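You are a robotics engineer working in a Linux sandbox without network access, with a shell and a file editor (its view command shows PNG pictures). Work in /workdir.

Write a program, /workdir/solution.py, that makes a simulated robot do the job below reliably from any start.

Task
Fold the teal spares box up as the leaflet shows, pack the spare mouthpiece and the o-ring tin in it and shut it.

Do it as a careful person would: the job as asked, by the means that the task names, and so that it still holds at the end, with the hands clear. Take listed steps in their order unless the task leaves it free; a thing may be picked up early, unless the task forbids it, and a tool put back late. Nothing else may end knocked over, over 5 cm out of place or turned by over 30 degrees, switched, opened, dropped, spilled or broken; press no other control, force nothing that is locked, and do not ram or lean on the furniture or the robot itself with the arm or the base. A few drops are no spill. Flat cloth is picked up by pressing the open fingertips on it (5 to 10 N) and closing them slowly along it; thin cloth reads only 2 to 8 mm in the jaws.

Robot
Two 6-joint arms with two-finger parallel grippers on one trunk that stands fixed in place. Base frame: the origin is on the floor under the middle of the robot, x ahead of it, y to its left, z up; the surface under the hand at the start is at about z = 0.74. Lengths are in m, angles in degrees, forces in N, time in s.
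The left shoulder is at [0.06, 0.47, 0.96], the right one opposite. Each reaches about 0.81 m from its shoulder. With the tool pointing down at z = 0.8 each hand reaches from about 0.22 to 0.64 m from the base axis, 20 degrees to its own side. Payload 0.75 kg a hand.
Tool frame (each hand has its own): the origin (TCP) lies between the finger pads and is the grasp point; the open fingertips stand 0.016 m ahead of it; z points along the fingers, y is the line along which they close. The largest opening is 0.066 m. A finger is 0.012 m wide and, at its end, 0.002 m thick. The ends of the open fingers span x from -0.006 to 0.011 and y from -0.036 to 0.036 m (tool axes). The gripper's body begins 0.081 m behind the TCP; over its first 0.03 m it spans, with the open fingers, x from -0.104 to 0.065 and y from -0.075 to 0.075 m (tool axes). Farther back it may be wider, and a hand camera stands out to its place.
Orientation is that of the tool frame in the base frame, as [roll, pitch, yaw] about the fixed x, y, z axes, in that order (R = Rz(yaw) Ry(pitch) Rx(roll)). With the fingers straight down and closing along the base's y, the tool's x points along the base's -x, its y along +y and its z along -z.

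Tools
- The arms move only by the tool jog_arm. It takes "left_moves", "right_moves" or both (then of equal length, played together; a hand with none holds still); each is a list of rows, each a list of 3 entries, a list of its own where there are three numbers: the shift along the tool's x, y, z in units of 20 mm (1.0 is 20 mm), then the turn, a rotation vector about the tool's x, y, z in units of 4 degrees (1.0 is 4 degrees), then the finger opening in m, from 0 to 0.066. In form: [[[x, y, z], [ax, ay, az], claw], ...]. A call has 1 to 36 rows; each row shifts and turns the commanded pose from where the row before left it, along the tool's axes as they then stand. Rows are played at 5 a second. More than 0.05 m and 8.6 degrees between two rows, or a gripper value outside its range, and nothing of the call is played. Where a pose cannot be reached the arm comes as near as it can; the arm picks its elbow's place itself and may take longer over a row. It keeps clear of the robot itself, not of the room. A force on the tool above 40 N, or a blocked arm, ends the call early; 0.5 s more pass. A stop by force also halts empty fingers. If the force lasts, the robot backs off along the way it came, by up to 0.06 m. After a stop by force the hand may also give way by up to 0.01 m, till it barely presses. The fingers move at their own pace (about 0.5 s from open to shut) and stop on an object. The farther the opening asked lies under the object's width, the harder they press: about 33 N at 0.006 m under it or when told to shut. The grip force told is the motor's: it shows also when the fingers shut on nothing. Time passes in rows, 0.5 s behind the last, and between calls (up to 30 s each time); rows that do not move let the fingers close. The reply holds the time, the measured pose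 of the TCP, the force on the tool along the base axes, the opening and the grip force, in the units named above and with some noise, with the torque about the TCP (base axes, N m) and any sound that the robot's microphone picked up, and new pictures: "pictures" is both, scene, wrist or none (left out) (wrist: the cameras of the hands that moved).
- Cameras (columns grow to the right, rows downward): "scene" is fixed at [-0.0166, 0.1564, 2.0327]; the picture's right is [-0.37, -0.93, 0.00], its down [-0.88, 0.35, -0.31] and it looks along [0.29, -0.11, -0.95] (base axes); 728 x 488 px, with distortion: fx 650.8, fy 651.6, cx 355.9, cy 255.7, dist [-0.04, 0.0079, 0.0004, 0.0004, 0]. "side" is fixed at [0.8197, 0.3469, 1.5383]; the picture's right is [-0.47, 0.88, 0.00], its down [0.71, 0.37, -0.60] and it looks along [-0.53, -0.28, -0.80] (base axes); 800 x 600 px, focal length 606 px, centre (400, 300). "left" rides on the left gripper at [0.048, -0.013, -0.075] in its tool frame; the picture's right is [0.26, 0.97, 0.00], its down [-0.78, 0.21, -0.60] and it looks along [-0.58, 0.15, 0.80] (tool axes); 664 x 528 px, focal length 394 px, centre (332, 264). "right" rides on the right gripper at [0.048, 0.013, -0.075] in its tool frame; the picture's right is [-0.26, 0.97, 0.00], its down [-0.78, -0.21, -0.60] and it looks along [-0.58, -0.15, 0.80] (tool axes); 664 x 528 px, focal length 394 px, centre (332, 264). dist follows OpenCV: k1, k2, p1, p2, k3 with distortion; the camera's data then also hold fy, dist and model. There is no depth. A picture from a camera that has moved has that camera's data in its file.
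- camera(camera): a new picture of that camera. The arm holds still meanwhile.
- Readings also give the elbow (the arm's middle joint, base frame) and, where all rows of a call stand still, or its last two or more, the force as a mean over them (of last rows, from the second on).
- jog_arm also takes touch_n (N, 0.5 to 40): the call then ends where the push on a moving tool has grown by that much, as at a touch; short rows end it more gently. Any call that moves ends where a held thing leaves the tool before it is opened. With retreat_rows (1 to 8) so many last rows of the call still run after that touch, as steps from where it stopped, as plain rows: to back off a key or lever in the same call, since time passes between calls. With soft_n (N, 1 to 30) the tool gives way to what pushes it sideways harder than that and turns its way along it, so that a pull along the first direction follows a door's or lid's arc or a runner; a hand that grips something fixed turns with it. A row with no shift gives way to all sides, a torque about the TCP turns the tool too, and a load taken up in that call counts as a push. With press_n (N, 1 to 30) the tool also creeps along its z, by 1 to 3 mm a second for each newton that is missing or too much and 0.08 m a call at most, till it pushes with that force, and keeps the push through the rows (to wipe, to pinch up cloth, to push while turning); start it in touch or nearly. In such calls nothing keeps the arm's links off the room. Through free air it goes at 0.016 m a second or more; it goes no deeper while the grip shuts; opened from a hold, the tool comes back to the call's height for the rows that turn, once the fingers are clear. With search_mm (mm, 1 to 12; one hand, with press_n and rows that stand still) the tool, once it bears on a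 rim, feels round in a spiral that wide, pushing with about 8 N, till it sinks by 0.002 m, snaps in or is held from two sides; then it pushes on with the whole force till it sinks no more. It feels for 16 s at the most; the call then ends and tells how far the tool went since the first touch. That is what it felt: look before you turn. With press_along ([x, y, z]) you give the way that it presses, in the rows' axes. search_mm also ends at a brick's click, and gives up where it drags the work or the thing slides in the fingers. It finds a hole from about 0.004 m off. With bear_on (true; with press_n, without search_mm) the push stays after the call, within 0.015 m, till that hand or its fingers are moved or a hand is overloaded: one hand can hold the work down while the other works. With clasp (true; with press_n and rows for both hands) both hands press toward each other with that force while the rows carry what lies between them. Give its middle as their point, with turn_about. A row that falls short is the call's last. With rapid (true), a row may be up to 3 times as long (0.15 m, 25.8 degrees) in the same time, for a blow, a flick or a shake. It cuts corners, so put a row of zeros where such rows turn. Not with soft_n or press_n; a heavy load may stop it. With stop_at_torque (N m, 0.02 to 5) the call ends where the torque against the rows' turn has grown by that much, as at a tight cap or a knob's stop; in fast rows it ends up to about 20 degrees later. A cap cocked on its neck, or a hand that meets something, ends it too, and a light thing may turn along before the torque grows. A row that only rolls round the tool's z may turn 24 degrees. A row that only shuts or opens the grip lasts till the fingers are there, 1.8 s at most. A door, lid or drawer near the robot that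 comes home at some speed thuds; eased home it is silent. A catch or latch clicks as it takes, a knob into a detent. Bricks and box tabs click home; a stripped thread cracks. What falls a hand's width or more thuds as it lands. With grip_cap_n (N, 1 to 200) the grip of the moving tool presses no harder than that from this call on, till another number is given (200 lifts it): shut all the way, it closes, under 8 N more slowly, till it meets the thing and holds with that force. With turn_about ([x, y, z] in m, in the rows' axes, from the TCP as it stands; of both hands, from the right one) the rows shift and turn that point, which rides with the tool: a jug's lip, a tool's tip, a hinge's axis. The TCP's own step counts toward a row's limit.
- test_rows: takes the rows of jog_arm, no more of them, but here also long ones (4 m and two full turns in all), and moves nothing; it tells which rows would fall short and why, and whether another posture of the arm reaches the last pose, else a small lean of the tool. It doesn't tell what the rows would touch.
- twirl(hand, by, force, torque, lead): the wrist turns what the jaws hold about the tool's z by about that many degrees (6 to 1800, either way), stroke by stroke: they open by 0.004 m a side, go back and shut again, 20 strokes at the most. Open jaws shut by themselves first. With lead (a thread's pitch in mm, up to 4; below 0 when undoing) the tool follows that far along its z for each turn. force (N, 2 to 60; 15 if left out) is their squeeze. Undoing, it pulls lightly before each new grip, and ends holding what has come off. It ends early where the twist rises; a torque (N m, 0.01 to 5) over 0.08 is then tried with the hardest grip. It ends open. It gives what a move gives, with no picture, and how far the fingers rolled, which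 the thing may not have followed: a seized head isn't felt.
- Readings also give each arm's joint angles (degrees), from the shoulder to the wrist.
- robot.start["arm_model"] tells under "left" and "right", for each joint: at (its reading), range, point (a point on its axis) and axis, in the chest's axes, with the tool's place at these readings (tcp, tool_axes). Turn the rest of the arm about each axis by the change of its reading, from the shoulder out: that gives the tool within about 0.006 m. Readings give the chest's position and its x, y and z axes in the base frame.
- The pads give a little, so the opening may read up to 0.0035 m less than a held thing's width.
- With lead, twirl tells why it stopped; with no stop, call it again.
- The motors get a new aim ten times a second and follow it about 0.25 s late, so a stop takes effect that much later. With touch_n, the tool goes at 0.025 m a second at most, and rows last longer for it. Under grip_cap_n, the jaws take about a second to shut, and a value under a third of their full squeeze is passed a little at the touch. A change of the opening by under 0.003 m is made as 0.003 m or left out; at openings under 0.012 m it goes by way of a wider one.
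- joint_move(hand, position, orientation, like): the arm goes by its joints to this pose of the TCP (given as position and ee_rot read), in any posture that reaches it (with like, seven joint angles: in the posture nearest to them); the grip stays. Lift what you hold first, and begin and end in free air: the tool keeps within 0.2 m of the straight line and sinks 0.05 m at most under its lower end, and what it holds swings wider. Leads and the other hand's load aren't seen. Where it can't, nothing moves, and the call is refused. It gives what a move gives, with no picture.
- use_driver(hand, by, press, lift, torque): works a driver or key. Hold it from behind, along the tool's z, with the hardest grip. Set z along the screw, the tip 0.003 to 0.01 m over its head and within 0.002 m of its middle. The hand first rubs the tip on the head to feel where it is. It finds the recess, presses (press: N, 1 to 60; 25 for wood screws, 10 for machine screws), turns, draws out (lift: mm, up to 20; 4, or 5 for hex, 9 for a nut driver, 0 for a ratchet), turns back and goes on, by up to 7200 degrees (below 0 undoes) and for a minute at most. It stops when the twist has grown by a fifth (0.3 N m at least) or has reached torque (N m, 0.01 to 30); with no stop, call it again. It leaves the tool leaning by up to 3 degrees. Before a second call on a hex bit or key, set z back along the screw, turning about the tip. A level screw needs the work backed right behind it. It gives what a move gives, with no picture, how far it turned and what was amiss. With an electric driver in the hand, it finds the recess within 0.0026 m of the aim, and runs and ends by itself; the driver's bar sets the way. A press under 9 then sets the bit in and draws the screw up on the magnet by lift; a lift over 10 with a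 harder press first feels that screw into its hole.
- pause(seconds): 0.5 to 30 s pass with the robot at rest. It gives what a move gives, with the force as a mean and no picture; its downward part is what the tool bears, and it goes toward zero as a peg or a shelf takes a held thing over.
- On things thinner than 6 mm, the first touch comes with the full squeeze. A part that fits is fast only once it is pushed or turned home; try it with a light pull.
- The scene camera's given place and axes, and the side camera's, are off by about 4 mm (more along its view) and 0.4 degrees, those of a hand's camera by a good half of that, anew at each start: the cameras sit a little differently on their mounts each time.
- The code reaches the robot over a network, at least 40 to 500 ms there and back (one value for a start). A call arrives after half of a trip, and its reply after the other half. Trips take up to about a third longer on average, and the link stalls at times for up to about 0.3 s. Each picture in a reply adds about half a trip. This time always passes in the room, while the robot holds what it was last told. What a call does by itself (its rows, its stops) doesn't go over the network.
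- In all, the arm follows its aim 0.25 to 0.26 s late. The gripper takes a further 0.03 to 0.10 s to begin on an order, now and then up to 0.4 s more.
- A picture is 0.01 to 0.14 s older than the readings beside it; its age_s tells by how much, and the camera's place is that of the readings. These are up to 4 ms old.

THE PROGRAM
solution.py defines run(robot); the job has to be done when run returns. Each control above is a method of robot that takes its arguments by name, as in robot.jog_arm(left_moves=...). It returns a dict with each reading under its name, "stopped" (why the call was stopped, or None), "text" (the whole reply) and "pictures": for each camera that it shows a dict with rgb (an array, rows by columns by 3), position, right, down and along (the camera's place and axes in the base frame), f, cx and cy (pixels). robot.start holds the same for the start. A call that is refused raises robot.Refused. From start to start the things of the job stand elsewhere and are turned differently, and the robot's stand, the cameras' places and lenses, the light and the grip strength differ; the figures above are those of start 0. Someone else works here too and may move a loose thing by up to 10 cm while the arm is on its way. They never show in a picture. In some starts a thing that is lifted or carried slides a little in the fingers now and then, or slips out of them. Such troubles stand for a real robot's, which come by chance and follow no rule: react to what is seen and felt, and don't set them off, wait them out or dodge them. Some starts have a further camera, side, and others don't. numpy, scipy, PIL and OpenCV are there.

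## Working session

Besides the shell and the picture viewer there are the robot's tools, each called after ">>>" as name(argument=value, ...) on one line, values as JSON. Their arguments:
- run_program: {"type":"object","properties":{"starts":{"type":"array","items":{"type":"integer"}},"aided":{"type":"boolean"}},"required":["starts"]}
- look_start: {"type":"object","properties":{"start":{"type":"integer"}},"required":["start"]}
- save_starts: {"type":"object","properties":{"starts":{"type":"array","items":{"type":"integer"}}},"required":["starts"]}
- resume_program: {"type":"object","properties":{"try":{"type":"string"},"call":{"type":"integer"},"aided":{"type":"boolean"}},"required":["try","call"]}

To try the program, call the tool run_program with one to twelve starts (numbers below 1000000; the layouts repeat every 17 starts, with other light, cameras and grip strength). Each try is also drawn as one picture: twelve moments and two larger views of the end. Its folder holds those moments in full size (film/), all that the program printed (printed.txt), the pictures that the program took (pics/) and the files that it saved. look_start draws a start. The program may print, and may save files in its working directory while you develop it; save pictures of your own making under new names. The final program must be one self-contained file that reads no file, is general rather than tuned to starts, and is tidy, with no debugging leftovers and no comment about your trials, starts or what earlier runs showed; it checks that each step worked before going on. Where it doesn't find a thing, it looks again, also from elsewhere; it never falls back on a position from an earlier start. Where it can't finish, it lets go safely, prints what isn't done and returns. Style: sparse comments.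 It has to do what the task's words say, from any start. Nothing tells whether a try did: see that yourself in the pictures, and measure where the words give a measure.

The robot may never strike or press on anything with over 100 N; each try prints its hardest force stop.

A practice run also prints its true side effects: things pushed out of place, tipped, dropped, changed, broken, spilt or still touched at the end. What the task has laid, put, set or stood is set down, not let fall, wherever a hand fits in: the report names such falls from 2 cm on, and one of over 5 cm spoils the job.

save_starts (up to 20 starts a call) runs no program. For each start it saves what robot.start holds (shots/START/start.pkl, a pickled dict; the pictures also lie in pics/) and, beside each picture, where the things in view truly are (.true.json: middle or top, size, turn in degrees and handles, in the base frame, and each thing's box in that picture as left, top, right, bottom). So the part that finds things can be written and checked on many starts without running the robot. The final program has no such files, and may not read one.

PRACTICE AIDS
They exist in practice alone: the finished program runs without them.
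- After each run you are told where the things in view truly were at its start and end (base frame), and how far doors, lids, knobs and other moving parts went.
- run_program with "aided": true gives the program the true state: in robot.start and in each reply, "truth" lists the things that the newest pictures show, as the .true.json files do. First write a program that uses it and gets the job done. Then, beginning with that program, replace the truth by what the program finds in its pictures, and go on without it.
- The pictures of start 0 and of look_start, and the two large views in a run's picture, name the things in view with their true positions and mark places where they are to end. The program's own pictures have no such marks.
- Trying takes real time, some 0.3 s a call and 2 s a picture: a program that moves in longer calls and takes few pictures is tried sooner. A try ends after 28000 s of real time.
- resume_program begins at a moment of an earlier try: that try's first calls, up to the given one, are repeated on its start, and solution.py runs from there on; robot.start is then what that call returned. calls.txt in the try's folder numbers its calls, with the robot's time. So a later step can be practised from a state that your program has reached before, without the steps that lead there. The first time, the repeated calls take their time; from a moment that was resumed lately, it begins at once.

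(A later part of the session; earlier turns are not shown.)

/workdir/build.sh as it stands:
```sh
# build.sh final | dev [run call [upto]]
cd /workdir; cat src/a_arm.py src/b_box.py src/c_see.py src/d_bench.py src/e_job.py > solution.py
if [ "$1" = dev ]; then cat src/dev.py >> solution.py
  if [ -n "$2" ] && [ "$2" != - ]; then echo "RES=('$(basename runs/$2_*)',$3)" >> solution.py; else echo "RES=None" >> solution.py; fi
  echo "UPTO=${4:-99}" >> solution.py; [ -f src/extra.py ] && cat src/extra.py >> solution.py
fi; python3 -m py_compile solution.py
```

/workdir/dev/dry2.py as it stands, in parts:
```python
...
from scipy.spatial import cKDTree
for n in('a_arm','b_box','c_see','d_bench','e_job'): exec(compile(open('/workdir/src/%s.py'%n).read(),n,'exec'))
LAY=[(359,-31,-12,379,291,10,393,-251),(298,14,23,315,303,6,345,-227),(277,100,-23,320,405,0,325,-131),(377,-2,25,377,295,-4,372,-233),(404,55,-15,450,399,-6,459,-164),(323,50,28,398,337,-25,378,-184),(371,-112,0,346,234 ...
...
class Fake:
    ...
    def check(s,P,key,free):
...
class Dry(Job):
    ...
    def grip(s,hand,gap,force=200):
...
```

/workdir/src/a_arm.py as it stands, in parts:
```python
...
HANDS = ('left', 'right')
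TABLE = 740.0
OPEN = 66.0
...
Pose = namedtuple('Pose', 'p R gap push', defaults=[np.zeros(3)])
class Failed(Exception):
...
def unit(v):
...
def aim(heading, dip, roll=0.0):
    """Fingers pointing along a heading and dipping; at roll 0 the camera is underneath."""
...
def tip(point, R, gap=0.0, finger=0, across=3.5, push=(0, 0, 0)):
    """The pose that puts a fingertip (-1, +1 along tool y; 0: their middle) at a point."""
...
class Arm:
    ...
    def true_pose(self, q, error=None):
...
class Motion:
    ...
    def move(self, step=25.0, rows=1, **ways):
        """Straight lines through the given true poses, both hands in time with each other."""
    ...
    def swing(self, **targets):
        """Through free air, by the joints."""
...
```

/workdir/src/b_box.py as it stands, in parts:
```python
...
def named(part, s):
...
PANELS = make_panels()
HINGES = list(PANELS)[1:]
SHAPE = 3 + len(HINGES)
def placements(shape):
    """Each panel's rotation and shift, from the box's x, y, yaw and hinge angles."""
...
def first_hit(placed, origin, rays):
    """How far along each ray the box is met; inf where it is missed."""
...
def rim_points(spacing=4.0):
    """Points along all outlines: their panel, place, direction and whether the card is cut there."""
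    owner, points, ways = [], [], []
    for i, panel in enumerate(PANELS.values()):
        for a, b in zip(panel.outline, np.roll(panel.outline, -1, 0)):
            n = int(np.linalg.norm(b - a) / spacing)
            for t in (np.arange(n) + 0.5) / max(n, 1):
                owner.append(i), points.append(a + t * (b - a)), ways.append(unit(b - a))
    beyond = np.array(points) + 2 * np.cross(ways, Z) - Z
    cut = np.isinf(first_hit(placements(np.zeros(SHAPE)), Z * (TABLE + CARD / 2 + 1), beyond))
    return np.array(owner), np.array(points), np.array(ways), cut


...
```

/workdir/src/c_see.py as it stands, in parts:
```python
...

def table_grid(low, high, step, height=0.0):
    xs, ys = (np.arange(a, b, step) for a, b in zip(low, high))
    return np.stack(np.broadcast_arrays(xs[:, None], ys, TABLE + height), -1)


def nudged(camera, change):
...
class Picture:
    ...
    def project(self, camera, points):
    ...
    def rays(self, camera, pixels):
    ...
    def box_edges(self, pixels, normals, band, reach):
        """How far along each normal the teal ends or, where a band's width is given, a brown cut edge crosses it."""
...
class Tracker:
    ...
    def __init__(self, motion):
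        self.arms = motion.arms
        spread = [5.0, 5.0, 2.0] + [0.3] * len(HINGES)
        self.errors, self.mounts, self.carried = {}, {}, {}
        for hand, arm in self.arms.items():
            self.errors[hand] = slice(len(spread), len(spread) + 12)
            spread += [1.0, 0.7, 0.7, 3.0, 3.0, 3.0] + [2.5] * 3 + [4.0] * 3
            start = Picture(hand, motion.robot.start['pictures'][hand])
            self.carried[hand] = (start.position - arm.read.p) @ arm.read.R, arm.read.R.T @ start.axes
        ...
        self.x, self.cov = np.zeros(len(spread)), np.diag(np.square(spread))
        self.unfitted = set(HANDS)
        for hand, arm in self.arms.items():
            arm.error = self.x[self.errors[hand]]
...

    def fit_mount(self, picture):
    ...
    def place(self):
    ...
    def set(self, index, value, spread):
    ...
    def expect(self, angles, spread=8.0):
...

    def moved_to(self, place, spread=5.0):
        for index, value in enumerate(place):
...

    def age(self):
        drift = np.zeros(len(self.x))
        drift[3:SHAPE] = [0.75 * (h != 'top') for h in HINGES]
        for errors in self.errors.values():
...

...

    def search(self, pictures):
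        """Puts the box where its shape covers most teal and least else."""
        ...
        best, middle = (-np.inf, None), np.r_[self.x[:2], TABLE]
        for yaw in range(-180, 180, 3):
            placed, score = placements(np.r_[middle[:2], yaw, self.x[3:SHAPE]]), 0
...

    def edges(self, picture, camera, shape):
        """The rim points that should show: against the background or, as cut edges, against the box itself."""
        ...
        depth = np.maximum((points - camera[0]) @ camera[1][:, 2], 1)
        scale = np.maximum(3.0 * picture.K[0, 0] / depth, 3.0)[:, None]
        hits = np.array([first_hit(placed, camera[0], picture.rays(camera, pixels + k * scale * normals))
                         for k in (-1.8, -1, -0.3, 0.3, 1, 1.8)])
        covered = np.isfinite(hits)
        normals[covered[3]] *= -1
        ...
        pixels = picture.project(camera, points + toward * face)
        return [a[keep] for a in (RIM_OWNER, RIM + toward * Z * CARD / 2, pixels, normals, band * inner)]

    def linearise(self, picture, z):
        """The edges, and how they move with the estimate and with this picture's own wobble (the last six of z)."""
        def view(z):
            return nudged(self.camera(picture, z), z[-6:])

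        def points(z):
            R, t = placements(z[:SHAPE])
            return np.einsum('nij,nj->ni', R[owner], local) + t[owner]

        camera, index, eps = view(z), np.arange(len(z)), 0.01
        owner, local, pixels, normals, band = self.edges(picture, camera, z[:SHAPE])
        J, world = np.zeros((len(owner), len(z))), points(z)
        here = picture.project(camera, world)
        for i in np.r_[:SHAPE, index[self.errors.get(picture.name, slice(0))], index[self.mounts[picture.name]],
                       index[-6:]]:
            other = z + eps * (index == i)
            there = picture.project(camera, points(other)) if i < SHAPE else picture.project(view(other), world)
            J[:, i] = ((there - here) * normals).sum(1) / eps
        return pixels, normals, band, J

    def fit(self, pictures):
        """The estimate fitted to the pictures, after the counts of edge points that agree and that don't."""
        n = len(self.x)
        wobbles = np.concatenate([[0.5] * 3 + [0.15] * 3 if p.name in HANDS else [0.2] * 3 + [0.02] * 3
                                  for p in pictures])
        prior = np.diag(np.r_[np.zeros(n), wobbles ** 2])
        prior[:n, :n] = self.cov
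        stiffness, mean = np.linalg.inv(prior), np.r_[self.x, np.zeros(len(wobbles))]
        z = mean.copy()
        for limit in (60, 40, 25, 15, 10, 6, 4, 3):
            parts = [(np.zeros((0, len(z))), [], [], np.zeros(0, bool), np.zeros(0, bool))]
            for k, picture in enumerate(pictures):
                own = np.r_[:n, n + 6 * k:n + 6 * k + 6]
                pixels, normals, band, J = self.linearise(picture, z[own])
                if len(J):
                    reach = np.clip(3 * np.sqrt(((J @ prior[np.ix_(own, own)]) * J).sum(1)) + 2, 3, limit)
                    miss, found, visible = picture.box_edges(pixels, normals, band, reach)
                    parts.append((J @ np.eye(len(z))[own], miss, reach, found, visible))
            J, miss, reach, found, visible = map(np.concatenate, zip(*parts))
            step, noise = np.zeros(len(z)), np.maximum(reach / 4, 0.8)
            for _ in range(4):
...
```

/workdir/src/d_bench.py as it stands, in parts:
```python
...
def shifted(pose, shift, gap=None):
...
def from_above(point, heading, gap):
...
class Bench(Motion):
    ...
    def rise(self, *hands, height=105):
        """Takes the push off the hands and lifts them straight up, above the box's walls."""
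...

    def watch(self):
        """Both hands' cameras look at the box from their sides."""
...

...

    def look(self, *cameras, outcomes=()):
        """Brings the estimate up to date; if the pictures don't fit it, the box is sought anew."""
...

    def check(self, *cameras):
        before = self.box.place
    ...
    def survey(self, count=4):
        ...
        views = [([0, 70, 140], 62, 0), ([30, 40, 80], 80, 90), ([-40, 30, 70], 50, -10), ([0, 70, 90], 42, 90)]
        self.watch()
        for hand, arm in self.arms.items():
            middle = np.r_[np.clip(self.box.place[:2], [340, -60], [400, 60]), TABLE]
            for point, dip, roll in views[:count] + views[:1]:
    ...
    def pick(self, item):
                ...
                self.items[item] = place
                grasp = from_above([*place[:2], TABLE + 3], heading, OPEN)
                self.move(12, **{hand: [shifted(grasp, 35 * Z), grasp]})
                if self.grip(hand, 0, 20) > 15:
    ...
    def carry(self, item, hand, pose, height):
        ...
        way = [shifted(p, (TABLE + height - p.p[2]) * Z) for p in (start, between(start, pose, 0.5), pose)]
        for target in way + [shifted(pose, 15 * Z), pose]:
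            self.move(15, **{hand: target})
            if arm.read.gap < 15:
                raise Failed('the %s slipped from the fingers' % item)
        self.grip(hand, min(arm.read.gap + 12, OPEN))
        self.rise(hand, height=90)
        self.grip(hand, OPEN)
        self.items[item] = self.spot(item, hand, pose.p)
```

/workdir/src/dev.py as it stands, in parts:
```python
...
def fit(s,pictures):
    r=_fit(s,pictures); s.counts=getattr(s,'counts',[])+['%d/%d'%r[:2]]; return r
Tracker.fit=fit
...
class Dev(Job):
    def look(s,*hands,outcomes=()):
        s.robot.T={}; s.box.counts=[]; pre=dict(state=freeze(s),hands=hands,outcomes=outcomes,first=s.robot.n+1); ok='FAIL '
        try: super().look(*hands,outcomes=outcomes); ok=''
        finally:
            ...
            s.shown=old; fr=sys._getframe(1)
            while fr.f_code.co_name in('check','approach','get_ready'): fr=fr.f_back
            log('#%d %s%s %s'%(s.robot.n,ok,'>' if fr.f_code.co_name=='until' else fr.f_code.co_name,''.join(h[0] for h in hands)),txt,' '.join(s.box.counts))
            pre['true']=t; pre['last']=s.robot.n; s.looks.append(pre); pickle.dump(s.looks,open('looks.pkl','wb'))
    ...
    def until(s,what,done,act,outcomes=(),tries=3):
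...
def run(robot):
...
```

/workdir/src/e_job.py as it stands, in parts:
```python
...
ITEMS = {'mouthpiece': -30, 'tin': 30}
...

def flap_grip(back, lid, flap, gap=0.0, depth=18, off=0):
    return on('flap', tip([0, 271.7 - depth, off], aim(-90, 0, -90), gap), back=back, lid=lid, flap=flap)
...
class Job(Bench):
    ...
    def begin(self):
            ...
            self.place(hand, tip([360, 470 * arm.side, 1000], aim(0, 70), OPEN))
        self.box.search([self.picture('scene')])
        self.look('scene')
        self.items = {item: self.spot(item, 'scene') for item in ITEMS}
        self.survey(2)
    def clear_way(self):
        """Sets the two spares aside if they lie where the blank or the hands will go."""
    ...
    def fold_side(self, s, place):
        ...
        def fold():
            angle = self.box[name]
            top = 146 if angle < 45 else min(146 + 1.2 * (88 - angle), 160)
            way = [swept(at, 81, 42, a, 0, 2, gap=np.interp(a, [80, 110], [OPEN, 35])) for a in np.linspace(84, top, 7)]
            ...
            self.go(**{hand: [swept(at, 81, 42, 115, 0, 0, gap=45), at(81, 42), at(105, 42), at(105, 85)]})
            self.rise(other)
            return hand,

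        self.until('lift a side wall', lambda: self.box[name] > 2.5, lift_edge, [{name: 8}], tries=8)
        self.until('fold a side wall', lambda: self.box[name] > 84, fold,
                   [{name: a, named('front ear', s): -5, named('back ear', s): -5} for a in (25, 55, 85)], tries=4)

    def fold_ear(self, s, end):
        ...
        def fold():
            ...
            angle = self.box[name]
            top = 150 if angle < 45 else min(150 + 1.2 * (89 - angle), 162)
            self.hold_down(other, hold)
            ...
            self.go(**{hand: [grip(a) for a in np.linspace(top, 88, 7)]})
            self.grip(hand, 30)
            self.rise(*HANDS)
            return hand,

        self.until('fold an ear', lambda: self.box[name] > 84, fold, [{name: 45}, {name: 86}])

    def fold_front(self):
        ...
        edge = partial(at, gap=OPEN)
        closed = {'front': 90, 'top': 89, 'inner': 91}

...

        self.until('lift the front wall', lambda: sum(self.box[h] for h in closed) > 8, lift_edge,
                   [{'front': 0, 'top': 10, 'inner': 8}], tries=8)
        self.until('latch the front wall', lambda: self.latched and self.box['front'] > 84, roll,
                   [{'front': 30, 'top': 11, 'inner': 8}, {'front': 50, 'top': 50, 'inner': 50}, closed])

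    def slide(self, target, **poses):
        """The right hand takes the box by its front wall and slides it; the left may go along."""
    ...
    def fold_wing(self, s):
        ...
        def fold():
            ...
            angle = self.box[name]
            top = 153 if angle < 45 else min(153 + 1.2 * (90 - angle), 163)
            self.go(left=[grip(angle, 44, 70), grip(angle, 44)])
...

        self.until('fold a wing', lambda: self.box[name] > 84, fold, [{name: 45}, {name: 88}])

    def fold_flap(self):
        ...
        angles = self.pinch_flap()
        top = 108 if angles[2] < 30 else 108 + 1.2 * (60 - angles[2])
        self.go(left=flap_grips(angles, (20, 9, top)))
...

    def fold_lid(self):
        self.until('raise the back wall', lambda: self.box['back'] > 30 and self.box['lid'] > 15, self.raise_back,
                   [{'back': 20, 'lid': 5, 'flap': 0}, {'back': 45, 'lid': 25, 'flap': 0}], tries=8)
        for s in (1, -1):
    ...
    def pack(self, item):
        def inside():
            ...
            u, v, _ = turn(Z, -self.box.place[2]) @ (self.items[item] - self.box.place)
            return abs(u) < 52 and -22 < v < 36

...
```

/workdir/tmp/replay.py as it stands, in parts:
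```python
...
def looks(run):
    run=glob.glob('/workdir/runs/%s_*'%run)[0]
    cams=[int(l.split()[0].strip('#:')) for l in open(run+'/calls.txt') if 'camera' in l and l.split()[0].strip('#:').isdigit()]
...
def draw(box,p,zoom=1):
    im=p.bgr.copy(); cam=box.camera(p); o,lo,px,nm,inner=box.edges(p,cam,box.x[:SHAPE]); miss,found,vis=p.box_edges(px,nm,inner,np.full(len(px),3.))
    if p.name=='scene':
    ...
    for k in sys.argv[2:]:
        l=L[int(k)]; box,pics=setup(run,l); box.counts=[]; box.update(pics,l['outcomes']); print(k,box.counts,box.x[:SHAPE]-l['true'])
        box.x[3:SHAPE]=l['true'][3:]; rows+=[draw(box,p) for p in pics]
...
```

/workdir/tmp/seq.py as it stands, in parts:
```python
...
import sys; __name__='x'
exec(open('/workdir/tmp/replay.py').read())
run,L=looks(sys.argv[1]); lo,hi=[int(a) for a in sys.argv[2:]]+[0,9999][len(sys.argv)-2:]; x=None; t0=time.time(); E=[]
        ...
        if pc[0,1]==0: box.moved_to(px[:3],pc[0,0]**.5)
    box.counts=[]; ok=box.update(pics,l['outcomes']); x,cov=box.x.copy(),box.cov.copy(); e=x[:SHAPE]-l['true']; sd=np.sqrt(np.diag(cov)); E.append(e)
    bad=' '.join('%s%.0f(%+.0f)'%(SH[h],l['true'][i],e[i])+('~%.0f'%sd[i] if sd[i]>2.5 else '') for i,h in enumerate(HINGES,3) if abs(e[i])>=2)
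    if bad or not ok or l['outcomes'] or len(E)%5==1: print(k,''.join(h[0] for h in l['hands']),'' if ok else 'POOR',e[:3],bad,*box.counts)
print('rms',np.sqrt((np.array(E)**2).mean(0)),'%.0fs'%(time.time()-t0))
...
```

View /workdir/tmp/a.png

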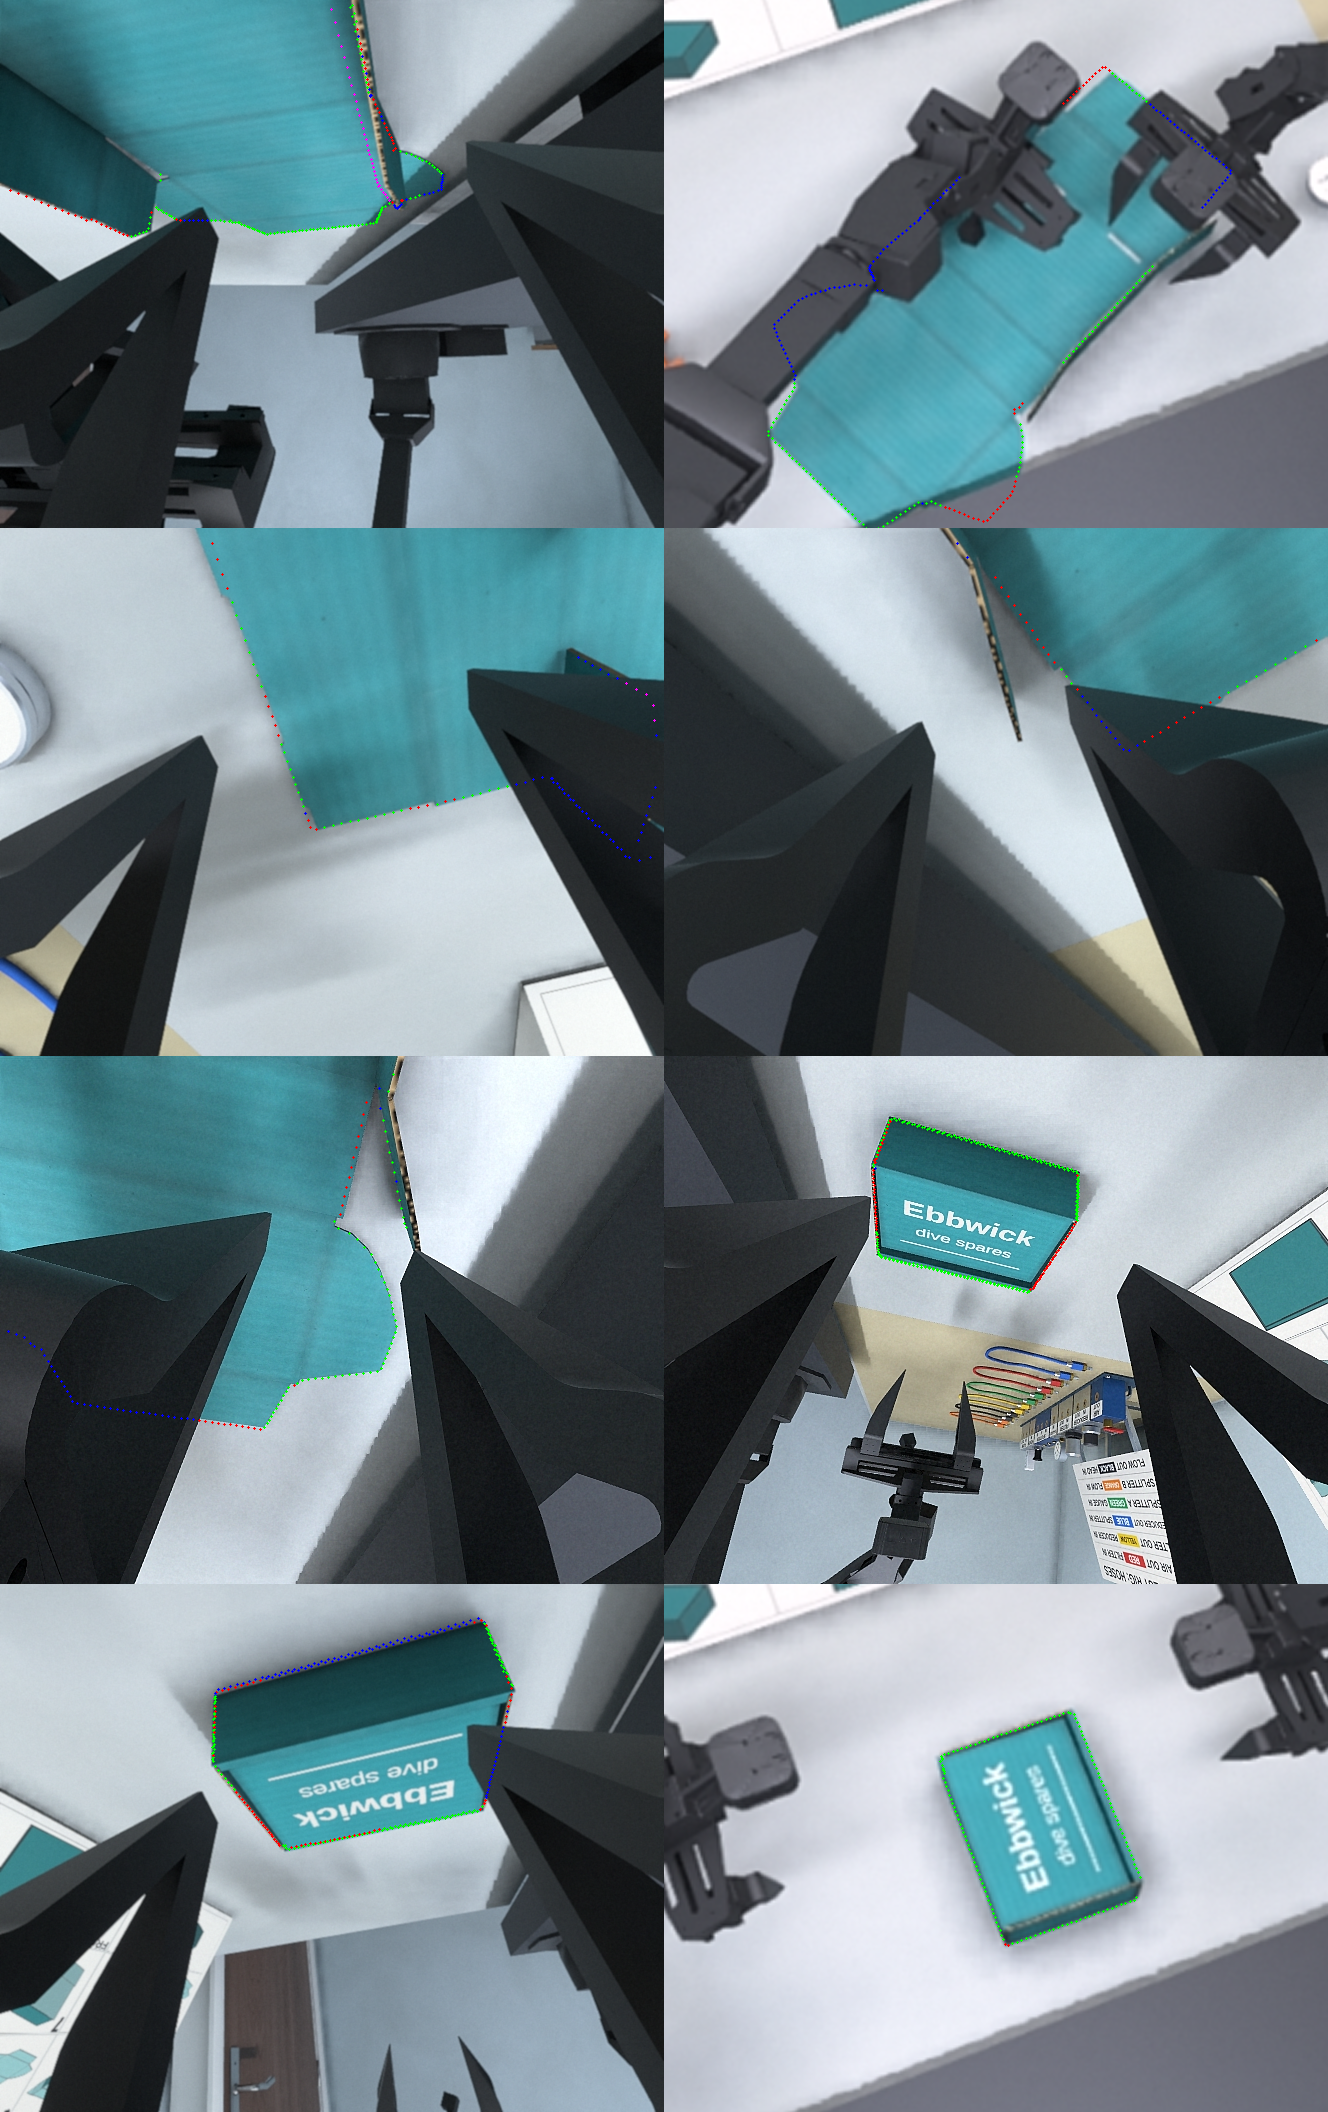

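```bash
cd /workdir; python3 - <<'EOF'
def sub(f,a,b,n=1):
    s=open(f).read(); assert s.count(a)>=1,(f,a); assert n==0 or s.count(a)==n,(f,a,s.count(a)); open(f,'w').write(s.replace(a,b))
B,C,D,E='src/b_box.py','src/c_see.py','src/d_bench.py','src/e_job.py'
sub(B,'''            for t in (np.arange(n) + 0.5) / max(n, 1):
                owner.append(i), points.append(a + t * (b - a)), ways.append(unit(b - a))
''','''            for point in np.linspace(a, b, 2 * n + 1)[1::2]:
                on_tab = point[1] < -171 and 25 < abs(point[0]) < 65
                if not on_tab:
                    owner.append(i), points.append(point), ways.append(unit(b - a))
''')
sub(C,'''        self.unfitted = set(HANDS)
''','''        self.unfitted, self.locked = set(HANDS), {'top'}
''')
sub(C,'''    def moved_to(self''','''    def lock(self, angles):
        self.expect(angles, 0.5)
        self.locked.update(angles)

    def moved_to(self''')
sub(C,"[0.75 * (h != 'top') for h in HINGES]","[0.75 * (h not in self.locked) for h in HINGES]")
sub(C,'''        scale = np.maximum(3.0 * picture.K[0, 0] / depth, 3.0)[:, None]
        hits = np.array([first_hit(placed, camera[0], picture.rays(camera, pixels + k * scale * normals))
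                         for k in (-1.8, -1, -0.3, 0.3, 1, 1.8)])
''','''        scale = np.maximum(picture.K[0, 0] / depth, 1.0)
        hits = np.array([first_hit(placed, camera[0], picture.rays(camera, pixels + k * scale[:, None] * normals))
                         for k in (-5.4, -3, -0.9, 0.9, 3, 5.4)])
''')
sub(C,"pixels, normals, band * inner)]","pixels, normals, band * inner, scale)]")
s=open(C).read()
i=s.index("    def linearise(self")
s=s[:i]+'''    def linearise(self, picture, z):
        """The edges, and how they move with the estimate and with this picture's own wobble (the last six of z)."""
        def view(z):
            return nudged(self.camera(picture, z), z[-6:])

        def points(z):
            R, t = placements(z[:SHAPE])
            return np.einsum('nij,nj->ni', R[owner], local) + t[owner]

        camera, index, eps = view(z), np.arange(len(z)), 0.01
        owner, local, pixels, normals, band, scale = self.edges(picture, camera, z[:SHAPE])
        J, world = np.zeros((len(owner), len(z))), points(z)
        here = picture.project(camera, world)
        for i in np.r_[:SHAPE, index[self.errors.get(picture.name, slice(0))], index[self.mounts[picture.name]],
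                       index[-6:]]:
            other = z + eps * (index == i)
            there = picture.project(camera, points(other)) if i < SHAPE else picture.project(view(other), world)
            J[:, i] = ((there - here) * normals).sum(1) / eps
        return owner, pixels, normals, band, scale, J

    def fit(self, pictures):
        n = len(self.x)
        wobbles = np.concatenate([[0.5] * 3 + [0.15] * 3 if p.name in HANDS else [0.2] * 3 + [0.02] * 3
                                  for p in pictures])
        prior = np.diag(np.r_[np.zeros(n), wobbles ** 2])
        prior[:n, :n] = self.cov
        stiffness, mean = np.linalg.inv(prior), np.r_[self.x, np.zeros(len(wobbles))]
        z = mean.copy()
        for limit in (60, 40, 25, 15, 10, 6, 4, 3):
            parts = [(np.zeros((0, len(z))), [], [], [], np.zeros(0, int), np.zeros(0, bool), np.zeros(0, bool))]
            for k, picture in enumerate(pictures):
                own = np.r_[:n, n + 6 * k:n + 6 * k + 6]
                owner, pixels, normals, band, scale, J = self.linearise(picture, z[own])
                if len(J):
                    spread = np.sqrt(((J @ prior[np.ix_(own, own)]) * J).sum(1))
                    reach = np.maximum(np.clip(3 * spread + 2, 3, limit), 1.2 * scale)
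                    miss, found, visible = picture.box_edges(pixels, normals, band, reach)
                    parts.append((J @ np.eye(len(z))[own], miss, reach, scale, owner, found, visible))
            J, miss, reach, scale, owner, found, visible = map(np.concatenate, zip(*parts))
            step, noise = np.zeros(len(z)), np.maximum(reach / 4, 0.8)
            for _ in range(4):
                weight = found / (noise ** 2 + (miss - J @ step) ** 2) * noise / (noise + abs(miss - J @ step) / 2)
                total = stiffness + (J.T * weight) @ J
                step = np.linalg.solve(total, J.T @ (weight * miss) + stiffness @ (mean - z))
            z += step
        agree = found & (abs(miss - J @ step) < np.maximum(1.5, 0.75 * scale))
        counts = (np.bincount(owner[chosen], minlength=len(PANELS)) for chosen in (agree, visible & ~agree))
        return Fit(z[:n], np.linalg.inv(total)[:n, :n], *counts)

    def supposing(self, pictures, angles, shift):
        """The fit if the hinges stand near these angles and the box has slid by about that much."""
        x, cov = self.x.copy(), self.cov.copy()
        self.cov[:3, :3] += np.diag(np.square([shift, shift, shift / 2]))
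        self.expect(angles)
        fit = self.fit(pictures)
        self.x[:], self.cov = x, cov
        return fit

    def update(self, pictures, outcomes=()):
        """Keeps the outcome (hinge angles) that fits best, with the box moved as little as need be."""
        for picture in pictures:
            self.fit_mount(picture)
        self.age()
        trials = []
        for shift, handicap in ((1.0, 0), (4.0, 8), (15.0, 16)):
            for angles in outcomes or [{}]:
                fit = self.supposing(pictures, angles, shift)
                trials.append((fit.agree.sum() - fit.disagree.sum() - handicap, fit, angles, shift))
            _, best, angles, shift = max(trials, key=lambda trial: trial[0])
            if best.disagree.sum() < 0.2 * best.agree.sum():
                break
        for i, hinge in enumerate(HINGES, 1):
            if outcomes and hinge not in self.locked and best.disagree[i] > max(best.agree[i], 10):
                for other in [{**angles, hinge: best.x[2 + i] + change} for change in (-36, -18, 18, 36)]:
                    fit = self.supposing(pictures, other, shift)
                    if fit.agree.sum() > best.agree.sum() + 12 and fit.disagree.sum() < best.disagree.sum():
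                        best, angles = fit, other
        if best.agree.sum() < max(20, 2 * best.disagree.sum()):
            return False
        self.x[:], self.cov = best.x, best.cov
        for arm in self.arms.values():
            arm.goal = Pose(*arm.true_pose(arm.joints), *arm.goal[2:])
        return True
'''
s=s.replace('''

def table_grid(''','''# An estimate with, for each panel, the counts of edge points that bear it out and that don't.
Fit = namedtuple('Fit', 'x cov agree disagree')


def table_grid(''',1)
open(C,'w').write(s)
sub('src/dev.py',"['%d/%d'%r[:2]]","['%d/%d'%(r.agree.sum(),r.disagree.sum())]")
sub('src/dev.py',"' '.join(s.box.counts))","'n%d'%len(s.box.counts),max(s.box.counts or ['0/0'],key=lambda c:eval(c.replace('/','-'))))")
sub('tmp/replay.py',"o,lo,px,nm,inner=box","o,lo,px,nm,inner,sc=box")
sub('tmp/replay.py',"np.full(len(px),3.))","np.maximum(3,1.2*sc)); miss=miss/np.maximum(1,sc/2)")
sub('tmp/replay.py',"run=glob.glob('/workdir/runs/%s_*'%run)[0]","run=glob.glob('/workdir/runs/%s'%(run.replace('.','_start') if '.' in run else run+'_*'))[0]")
sub('tmp/seq.py',"bad,*box.counts)","bad,'n%d'%len(box.counts),max(box.counts,key=lambda c:eval(c.replace('/','-'))))")
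sub('build.sh',"$(basename runs/$2_*)","$(basename runs/$(echo $2 | sed 's/\\./_start/'))")
EOF
sed -i "s/    box.counts=\[\]; ok=/    if k>=int(os.environ.get('LOCK',9999)) and 'inner' not in box.locked: box.lock({'front':90,'top':88,'inner':92,'side+':89.5,'side-':90,'front ear+':90,'front ear-':90})\n    box.counts=[]; ok=/" tmp/seq.py
sed -i "s/box,pics=setup(run,l)$/lk=getattr(_job.box,'locked'); box,pics=setup(run,l); box.locked=box.locked|lk/" tmp/seq.py; LOCK=360 python3 tmp/seq.py 040 2>&1 | cut -c1-200
```

```text
72 s  [-2.1  0.  -0.2]  n1 186/2
81 lrs  [-2.5  0.3 -0.2]  n1 618/14
94 lrs  [-2.7  0.9 -0.3]  n5 592/26
100 l  [-2.8  0.6 -0.2]  n1 62/4
112 r  [-3.1  0.6 -0.2]  n1 60/10
134 ls  [-2.2  0.7 -0.2]  n6 344/34
147 ls  [-2.3  0.6 -0.2]  n8 315/29
161 rs  [-2.   0.6 -0.5]  n2 236/42
165 r  [-1.9  0.4 -0.4]  n3 104/22
174 rs  [3.1 3.2 0.9] S+86(+3) S-88(-4) F--9(+4)~8 B--9(+4) n16 281/47
178 r  [4.7 4.3 1.6] S+86(+3) S-88(-7) F--9(+4)~8 B--9(+5) n3 128/33
186 rs  [-0.8  1.6 -0.2] S+86(+3) S-93(-3) F--23(+18)~8 n12 301/49
190 s  [-1.8  1.1 -0.3] S+86(+3) S-93(-3) F--23(+18)~8 n3 132/27
199 lrs  [-2.3  1.1 -0.2]  n9 580/50
212 lrs  [-3.1  1.2 -0.2]  n9 623/51
227 rs  [-3.6  1.2 -0.2]  n7 259/25
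232 r  [-4.2  1.4 -0.6] S-93(+2) n3 24/5
244 rs  [-3.9  1.1 -0.2] S-91(+4) n7 278/45
248 l  [-3.8  0.8 -0.4] S-91(+4) n1 93/6
259 ls  [-3.7  0.8 -0.3] LID0(-2) S-91(+4) n3 245/34
263 l  [-5.3  0.6 -0.7] S-91(+4) n1 70/3
274 ls  [-4.4  1.2 -0.2] S+88(+2) n3 368/23
289 ls  [-4.2  0.7 -0.1] LID0(-2) F+88(+3) n3 365/20
293 s  [-4.   0.7 -0.2] F+88(+3) n1 168/3
302 lrs  [-4.1  1.2 -0.2]  n1 601/61
306 r  [-3.1  1.3 -0.2]  n3 40/8
316 rs  [-3.8  1.1 -0.1]  n2 227/6
320 r  [-3.9  1.  -0.1] FW-0(-2) IW1(+3)~5 n3 38/11
330 rs  [-4.1  1.  -0.1] WT13(-3)~6 IW6(+4)~5 n2 235/6
334 s  [-4.3  1.  -0.1] WT13(-3)~5 IW6(+4)~5 n1 211/1
358 lrs  [-4.2  0.1 -0.1] WT88(+6)~5 IW91(-3)~6 F+90(-3) F-90(-2) n4 589/50
377 ls  [-4.5  1.3 -0.2]  n6 330/75
380 ls  [-4.4  1.  -0.2] B+88(+3) n3 336/14
386 l  [-5.1  1.  -0.2] B+88(+3) n1 53/1
392 ls  [-4.8  1.2 -0.2] B+88(+4) n2 354/40
395 ls  [-4.5  0.9 -0.2] B+88(+4) n3 321/17
401 l  [-4.9  1.  -0.1] B+88(+4) n1 52/1
407 ls  [-4.7  1.4 -0.1] B+88(+4) n2 358/37
421 ls  [-4.1  0.8 -0.1]  n3 277/28
435 ls  [-4.1  1.7 -0.1] FL-1(+2) W+90(+2) n3 317/22
449 ls  [-4.6  1.  -0.3] FL-1(+2) n3 316/46
454 l  [-4.2  0.9  0.1]  n1 137/15
465 ls  [-4.3  0.9 -0.1]  n3 169/28
479 lr  [-5.4  0.9 -0.2] W-91(+2) n3 442/100
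497 ls  [-4.6  0.6 -0. ] W-91(+2) n1 290/33
502 lr  [-5.1  1.  -0.2]  n3 440/108
528 rs  [-4.4  0.5 -0.1]  n1 273/28
550 lrs  [-4.2  0.3 -0.3] LID94(-7) FL86(+11)~8 W-90(+2) n4 665/102
rms [3.7 1.2 0.3 0.6 1.  1.  0.6 1.1 1.5 1.3 0.7 1.3 0.6 1.6 3.1 1.  0.8] 82s
```

```bash
cd /workdir; cat > tmp/ed.py <<'EOF'
def sub(f,a,b,n=1):
    s=open(f).read(); assert s.count(a)>=1,(f,a); assert n==0 or s.count(a)==n,(f,a,s.count(a)); open(f,'w').write(s.replace(a,b))
def between(f,a,b,new):
    s=open(f).read(); i=s.index(a); j=s.index(b,i) if b else len(s); open(f,'w').write(s[:i]+new+s[j:])
A,B,C,D,E=['/workdir/src/%s.py'%n for n in('a_arm','b_box','c_see','d_bench','e_job')]; DEV='/workdir/src/dev.py'
EOF
python3 - <<'EOF'
exec(open('/workdir/tmp/ed.py').read())
sub(C,'''    def search(self, pictures):''','''    def search(self, pictures, span):''')
sub(C,"for yaw in range(-180, 180, 3):","for yaw in self.x[2] + np.arange(-span, span, 3):")
between(D,"    def look(self","    def check(self",'''    def look(self, *cameras, outcomes=(), span=45):
        """Brings the estimate up to date; if the pictures don't fit it, the box is sought anew, turned within a span."""
        pictures = {camera: self.picture(camera) for camera in cameras}
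        if span < 180 and self.box.update(list(pictures.values()), outcomes):
            return
        pictures['scene'] = pictures.get('scene') or self.picture('scene')
        before = self.box.place
        self.box.search(pictures.values() if span == 180 else [pictures['scene']], span)
        if not self.box.update(list(pictures.values()), outcomes):
            self.box.moved_to(before)
            raise Failed('the box was not recognised')

    def look_round(self, *stands, **how):
        """Looks from one stand after another until the box is recognised."""
        for stand in stands:
            stand()
            try:
                return self.look(*HANDS, 'scene', **how)
            except Failed as trouble:
                print('Looking again: %s.' % trouble)
        raise Failed('the box was not found')

''')
sub(D,'''    def watch(self):''','''    def overlook(self):
        self.rise(*HANDS, height=220)
        self.swing(**{h: tip([360, 200 * arm.side, 980], aim(-90 * arm.side, 75), OPEN) for h, arm in self.arms.items()})

    def watch(self):''')
sub(D,'''                grasp = from_above([*place[:2], TABLE + 3], heading, OPEN)
''','''                grasp = from_above([*place[:2], TABLE + 3], heading, 46 if item == 'mouthpiece' else 62)
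''')
between(D,"        for target in way + [shifted(pose, 15","        self.grip(hand, min(arm.read.gap + 12",'''        try:
            for target in way + [shifted(pose, 15 * Z), pose]:
                self.move(15, **{hand: target})
                if arm.read.gap < 15:
                    raise Failed('the %s slipped from the fingers' % item)
        except Failed:
            if arm.read.gap >= 15:
                self.move(15, **{hand: [shifted(arm.goal, (way[0].p - arm.goal.p) * Z), way[0], start]})
            raise
''')
sub(E,'''                self.watch()
                self.look(*HANDS, 'scene', outcomes=[{}, *outcomes])
''','''                self.look_round(self.watch, self.stand_back, self.overlook, outcomes=[{}, *outcomes])
''')
sub(E,'''        self.box.search([self.picture('scene')])
        self.look('scene')
''','''        self.look_round(self.stand_back, self.overlook, span=180)
''')
sub(E,'''def flap_grip(back''','''def overbend(angle, wanted, usual):
    """Card springs back, so a fold is taken beyond its aim; farther if the usual amount just fell short."""
    return usual + 1.2 * (wanted - angle) * (angle > wanted - 14)


def flap_grip(back''')
sub(E,"top = 146 if angle < 45 else min(146 + 1.2 * (88 - angle), 160)","top = overbend(angle, 86, 146)")
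sub(E,"top = 150 if angle < 45 else min(150 + 1.2 * (89 - angle), 162)","top = overbend(angle, 88, 150)")
sub(E,"top = 153 if angle < 45 else min(153 + 1.2 * (90 - angle), 163)","top = overbend(angle, 88, 153)")
sub(E,"top = 108 if angles[2] < 30 else 108 + 1.2 * (60 - angles[2])","top = overbend(angles[2], 58, 108)")
sub(E,'''            self.rise(other)
            return hand,

        self.until('lift a side wall\'''','''            self.watch()
            return HANDS

        self.until('lift a side wall\'''')
sub(E,'''self.box[name] > 84, fold,
                   [{name: a, named('front ear', s): -5, named('back ear', s): -5} for a in (25, 55, 85)], tries=4)''','''self.box[name] > 82, fold,
                   [{name: a, named('front ear', s): -7, named('back ear', s): -7} for a in (25, 55, 85)], tries=4)''')
sub(E,'''            self.grip(hand, 30)
            self.rise(*HANDS)
            return hand,

        self.until('fold an ear', lambda: self.box[name] > 84, fold, [{name: 45}, {name: 86}])''','''            self.grip(hand, 30)
            self.watch()
            return HANDS

        self.until('fold an ear', lambda: self.box[name] > 83, fold, [{name: 45}, {name: 86}], tries=4)''')
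sub(E,'''        self.until('lift the front wall\'''','''        self.clear_way()
        self.until('lift the front wall\'''')
sub(E,'''{'front': 50, 'top': 50, 'inner': 50}, closed])
''','''{'front': 50, 'top': 50, 'inner': 50}, closed])
        self.box.lock({**closed, **{named(part, s): 90 for part in ('side', 'front ear') for s in (1, -1)}})
''')
sub(E,"closed = {'front': 90, 'top': 89, 'inner': 91}","closed = {'front': 90, 'top': 88, 'inner': 92}")
sub(E,'''    def fold_lid(self):
''','''    def fold_lid(self):
        self.clear_way()
''')
sub(E,"self.until('fold a wing', lambda: self.box[name] > 84, fold, [{name: 45}, {name: 88}])","self.until('fold a wing', lambda: self.box[name] > 83, fold, [{name: 45}, {name: 88}], tries=4)")
sub(E,"return abs(u) < 52 and -22 < v < 36","return abs(u - ITEMS[item]) < 20 and -22 < v < 36")
sub(DEV,"def look(s,*hands,outcomes=()):","def look(s,*hands,outcomes=(),**kw):")
sub(DEV,"super().look(*hands,outcomes=outcomes)","super().look(*hands,outcomes=outcomes,**kw)")
sub(DEV,"('check','approach','get_ready')","('check','approach','get_ready','look_round')")
EOF
cat dev/dry2.py | head -70; sh build.sh dev; timeout 500 python3 dev/dry2.py 0 2>&1 | tail -30 | cut -c1-200
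```

```text
# python3 dev/dry2.py [layout...]: kinematic check of the whole job
import sys,pickle,inspect,numpy as np
from scipy.spatial import cKDTree
for n in('a_arm','b_box','c_see','d_bench','e_job'): exec(compile(open('/workdir/src/%s.py'%n).read(),n,'exec'))
LAY=[(359,-31,-12,379,291,10,393,-251),(298,14,23,315,303,6,345,-227),(277,100,-23,320,405,0,325,-131),(377,-2,25,377,295,-4,372,-233),(404,55,-15,450,399,-6,459,-164),(323,50,28,398,337,-25,378,-184),(371,-112,0,346,234,-3,370,-315),(384,59,-34,390,362,-5,389,-169),(478,-2,-10,455,326,5,460,-217),(304,42,7,320,355,0,341,-186),(425,-92,-12,459,229,-25,490,-318),(389,-123,-1,337,202,-10,366,-351),(297,-43,15,330,246,24,354,-313),(410,-109,21,427,206,29,426,-336),(396,-89,9,394,242,2,451,-318),(435,-48,20,430,289,-27,470,-265),(336,-25,-3,355,300,17,282,-252)]
def boxpts(x,y,z,n=4): return np.array(np.meshgrid(*[np.linspace(*r,n) for r in(x,y,z)])).reshape(3,-1).T
BODY=np.vstack([boxpts((-25,25),(-75,75),(-111,-81),7),boxpts((-104,-25),(-25,25),(-130,-81)),boxpts((25,65),(-30,30),(-100,-68)),boxpts((-35,35),(-38,38),(-200,-111))])
def fingers(gap):
    o=[]
    for z in np.linspace(16,-81,14):
        t=min((16-z)/61,1); x0,x1,th=-1.7-31*t,8.7+14.7*t,1+22*t
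        for s in(1,-1):
            for x in(x0,(x0+x1)/2,x1):
                for y in(0,th): o.append([x if y==0 else 4+(x-4)*.6,s*(gap/2+y),z])
    return np.array(o)
GRID=[]
for P in PANELS.values():
    o=P.outline; g=np.array([[x,y,0] for x in np.arange(o[:,0].min(),o[:,0].max()+1,4) for y in np.arange(o[:,1].min(),o[:,1].max()+1,4)]); GRID.append(g[[cv2.pointPolygonTest(o[:,:2].astype(np.float32),tuple(p[:2]),False)>=0 for p in g]])
RING=np.array([[1,0,0],[-1,0,0],[0,1,0],[0,-1,0],[0,0,1],[0,0,-1],[.7,.7,0],[.7,-.7,0],[-.7,.7,0],[-.7,-.7,0]])*38
class Fake:
    Refused=RuntimeError
    def __init__(s):
        s.start=pickle.load(open('/workdir/shots/0/start.pkl','rb')); s.r={k:v for k,v in s.start.items() if k!='pictures'}; s.A={h:Arm(h) for h in HANDS}; s.P={}; s.calls=0; s.rows=0; s.key=None
        for h,a in s.A.items(): a.take(s.start); s.P[h]=a.read
        s.log={}
    def reply(s):
        for h,p in s.P.items(): s.r.update({h+'_position':p.p/1000,h+'_ee_rot':Rotation.from_matrix(p.R).as_euler('xyz',degrees=True),h+'_opening':max(p.gap,35 if s.job.held else 6 if p.gap<1 else 0)/1000})
        s.r['text']='click click'; s.calls+=1; return dict(s.r)
    def check(s,P,key,free):
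        d=s.log.setdefault(key,{}); C={}; x=s.job.box.x[:SHAPE]
        if s.key!=x.tobytes(): s.key=x.tobytes(); s.tree=cKDTree(np.vstack([g@R.T+t for g,R,t in zip(GRID,*placements(x))]))
        def lo(k,v): d[k]=min(d.get(k,1e9),v)
        for h,p in P.items():
            q=s.A[h].inverse(p.p,p.R); B=BODY@p.R.T+p.p; F=fingers(p.gap)@p.R.T+p.p; H=h[0]
            w=p.p-199.7*p.R[:,2]; el=s.A[h].shoulder+305.9*aim(-s.A[h].side*q[0],q[1]+11.3-90)[:,2]
            ax=np.linspace(w+30*(w-el)/300,el,12); C[h]=np.vstack([B,F,(ax[:,None]+RING).reshape(-1,3)]); lo(H+'q5',min(q[4],146-q[4])); lo(H+'q46',175-max(abs(q[3]),abs(q[5]))); lo(H+'q2',70-q[1]); lo(H+'reach',604-np.linalg.norm(w-s.A[h].shoulder))
            lo(H+'tab',B[:,2].min()-740); lo(H+'ftab',F[:,2].min()-740); lo(H+'box',s.tree.query(B)[0].min())
            if free and h in free: lo(H+'fbox',s.tree.query(F)[0].min())
            A=np.vstack([B,F]); lo(H+'slab',np.hypot(np.maximum(A[:,0]-185,0),np.maximum(A[:,2]-845,0)).min())
            lo(H+'leaf',s.foot-(A[:,0]-(A[:,2]-740)*0.72).max())
            for k,it in s.job.truth.items():
                if not key[0].startswith(('pick','carry')): lo(H+'item',np.hypot(np.maximum(np.linalg.norm(A[:,:2]-it[:2],axis=1)-23,0),np.maximum(A[:,2]-758,0)).min())
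        lo('hh',cKDTree(C['left']).query(C['right'])[0].min())
    def jog_arm(s,**kw):
        n=len(next(iter(kw.values()))); s.rows+=n; fr=[]; f=sys._getframe(1); free=None; sub=''
        while f:
            if f.f_code.co_name=='swing': free=f.f_locals['targets']
            if f.f_code.co_filename=='e_job' or f.f_code.co_name in('pick','carry','survey'): fr.append(f)
            elif not fr and f.f_code.co_filename=='d_bench': sub=f.f_code.co_name
            f=f.f_back
        v={}
        for f in fr: v={**f.f_locals,**v}
        key=(fr[0].f_code.co_name+'.'+sub,fr[0].f_lineno,v.get('name') or v.get('item') or '')
        for i in range(n):
            for h in s.P:
                if h+'_moves' in kw:
                    t,w,g=kw[h+'_moves'][i]; p=s.P[h]
                    assert np.linalg.norm(t)<2.5 and np.linalg.norm(w)<2.15,(t,w,key)
                    s.P[h]=Pose(p.p+p.R@np.array(t)*20,p.R@Rotation.from_rotvec(np.array(w)*4,degrees=True).as_matrix(),g*1000)
            if i%2==0 or i==n-1: s.check(s.P,key,free)
        return s.reply()
    def joint_move(s,hand,position,orientation):
        s.P[hand]=Pose(np.array(position)*1000,Rotation.from_euler('xyz',orientation,degrees=True).as_matrix(),s.P[hand].gap); return s.reply()
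    def pause(s,seconds): return s.reply()
Arm.bend=lambda s,q,p:np.zeros(6); Arm.learn=lambda s:None; Tracker.search=lambda s,p:None; Tracker.fit_mount=lambda s,p:None
class Dry(Job):
    held=False
    def picture(s,c): return None
    def look(s,*h,outcomes=()):
        s.robot.calls+=len(h); s.pics+=len(h)
Traceback (most recent call last):
  File "/workdir/dev/dry2.py", line 80, in <module>
    for w,f in j.steps(): f()
                          ~^^
  File "e_job", line 75, in begin
    def carry(s,item,hand,pose,height): s.truth[item]=np.r_[pose.p[:2],90]; super().carry(item,hand,pose,height)
        ^^^^^^^^^^^^^^^^^^^^^^^^^^^^^^^^^^^^^^^^^^^^^^^^^^^^^^^^^
  File "d_bench", line 93, in look_round
TypeError: Dry.look() got an unexpected keyword argument 'span'
```

```bash
cd /workdir; sed -i 's/def look(s,\*h,outcomes=()):/def look(s,*h,outcomes=(),span=0):/' dev/dry2.py; timeout 500 python3 dev/dry2.py 0 2>&1 | tail -30 | cut -c1-160; sh build.sh dev
```

```text
   pry.go 127 side- {'lq5': 15}
   pry.go 128 side- {'lq5': 15}
   pry.go 129 side- {'lq5': 15}
   lift_edge.go 143 side- {'lq5': 15}
   lift_edge.rise 144 side- {'lq5': 15}
   fold.go 153 side- {'lq5': 15}
   fold.go 159 side- {'lq5': 15, 'hh': 8}
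   fold.go 161 side- {'lq5': 15, 'hh': 11}
   fold.watch 162 side- {'lq5': 15}
   fold.approach 179 back ear- {'lq46': 15}
   fold.hold_down 182 back ear- {'lq46': 15}
   fold.go 183 back ear- {'lq46': 15}
   fold. 184 back ear- {'lq46': 15}
   fold.go 185 back ear- {'lq46': 15}
   roll.go 222  {'hh': 6}
   roll.go 225  {'hh': 12}
   roll.go 234  {'hh': 5}
   fold_flap.go 337  {'lbox': 2}
   fold_flap.go 339  {'lbox': 2}
   pack.rise 376 tin {'rreach': 9}
   shut.watch 397  {'rreach': 9}
   shut.go 403  {'lbox': 0}
   shut.go 405  {'lbox': 1}
   shut.go 406  {'lbox': 1}
   shut.go 407  {'lbox': 1}
   shut.go 409  {'lbox': 1}
   shut.go 410  {'lbox': 2}
   shut.go 411  {'lbox': 0}
   shut.go 414  {'lbox': 2}
   shut.watch 416  {'lfbox': 0}
```

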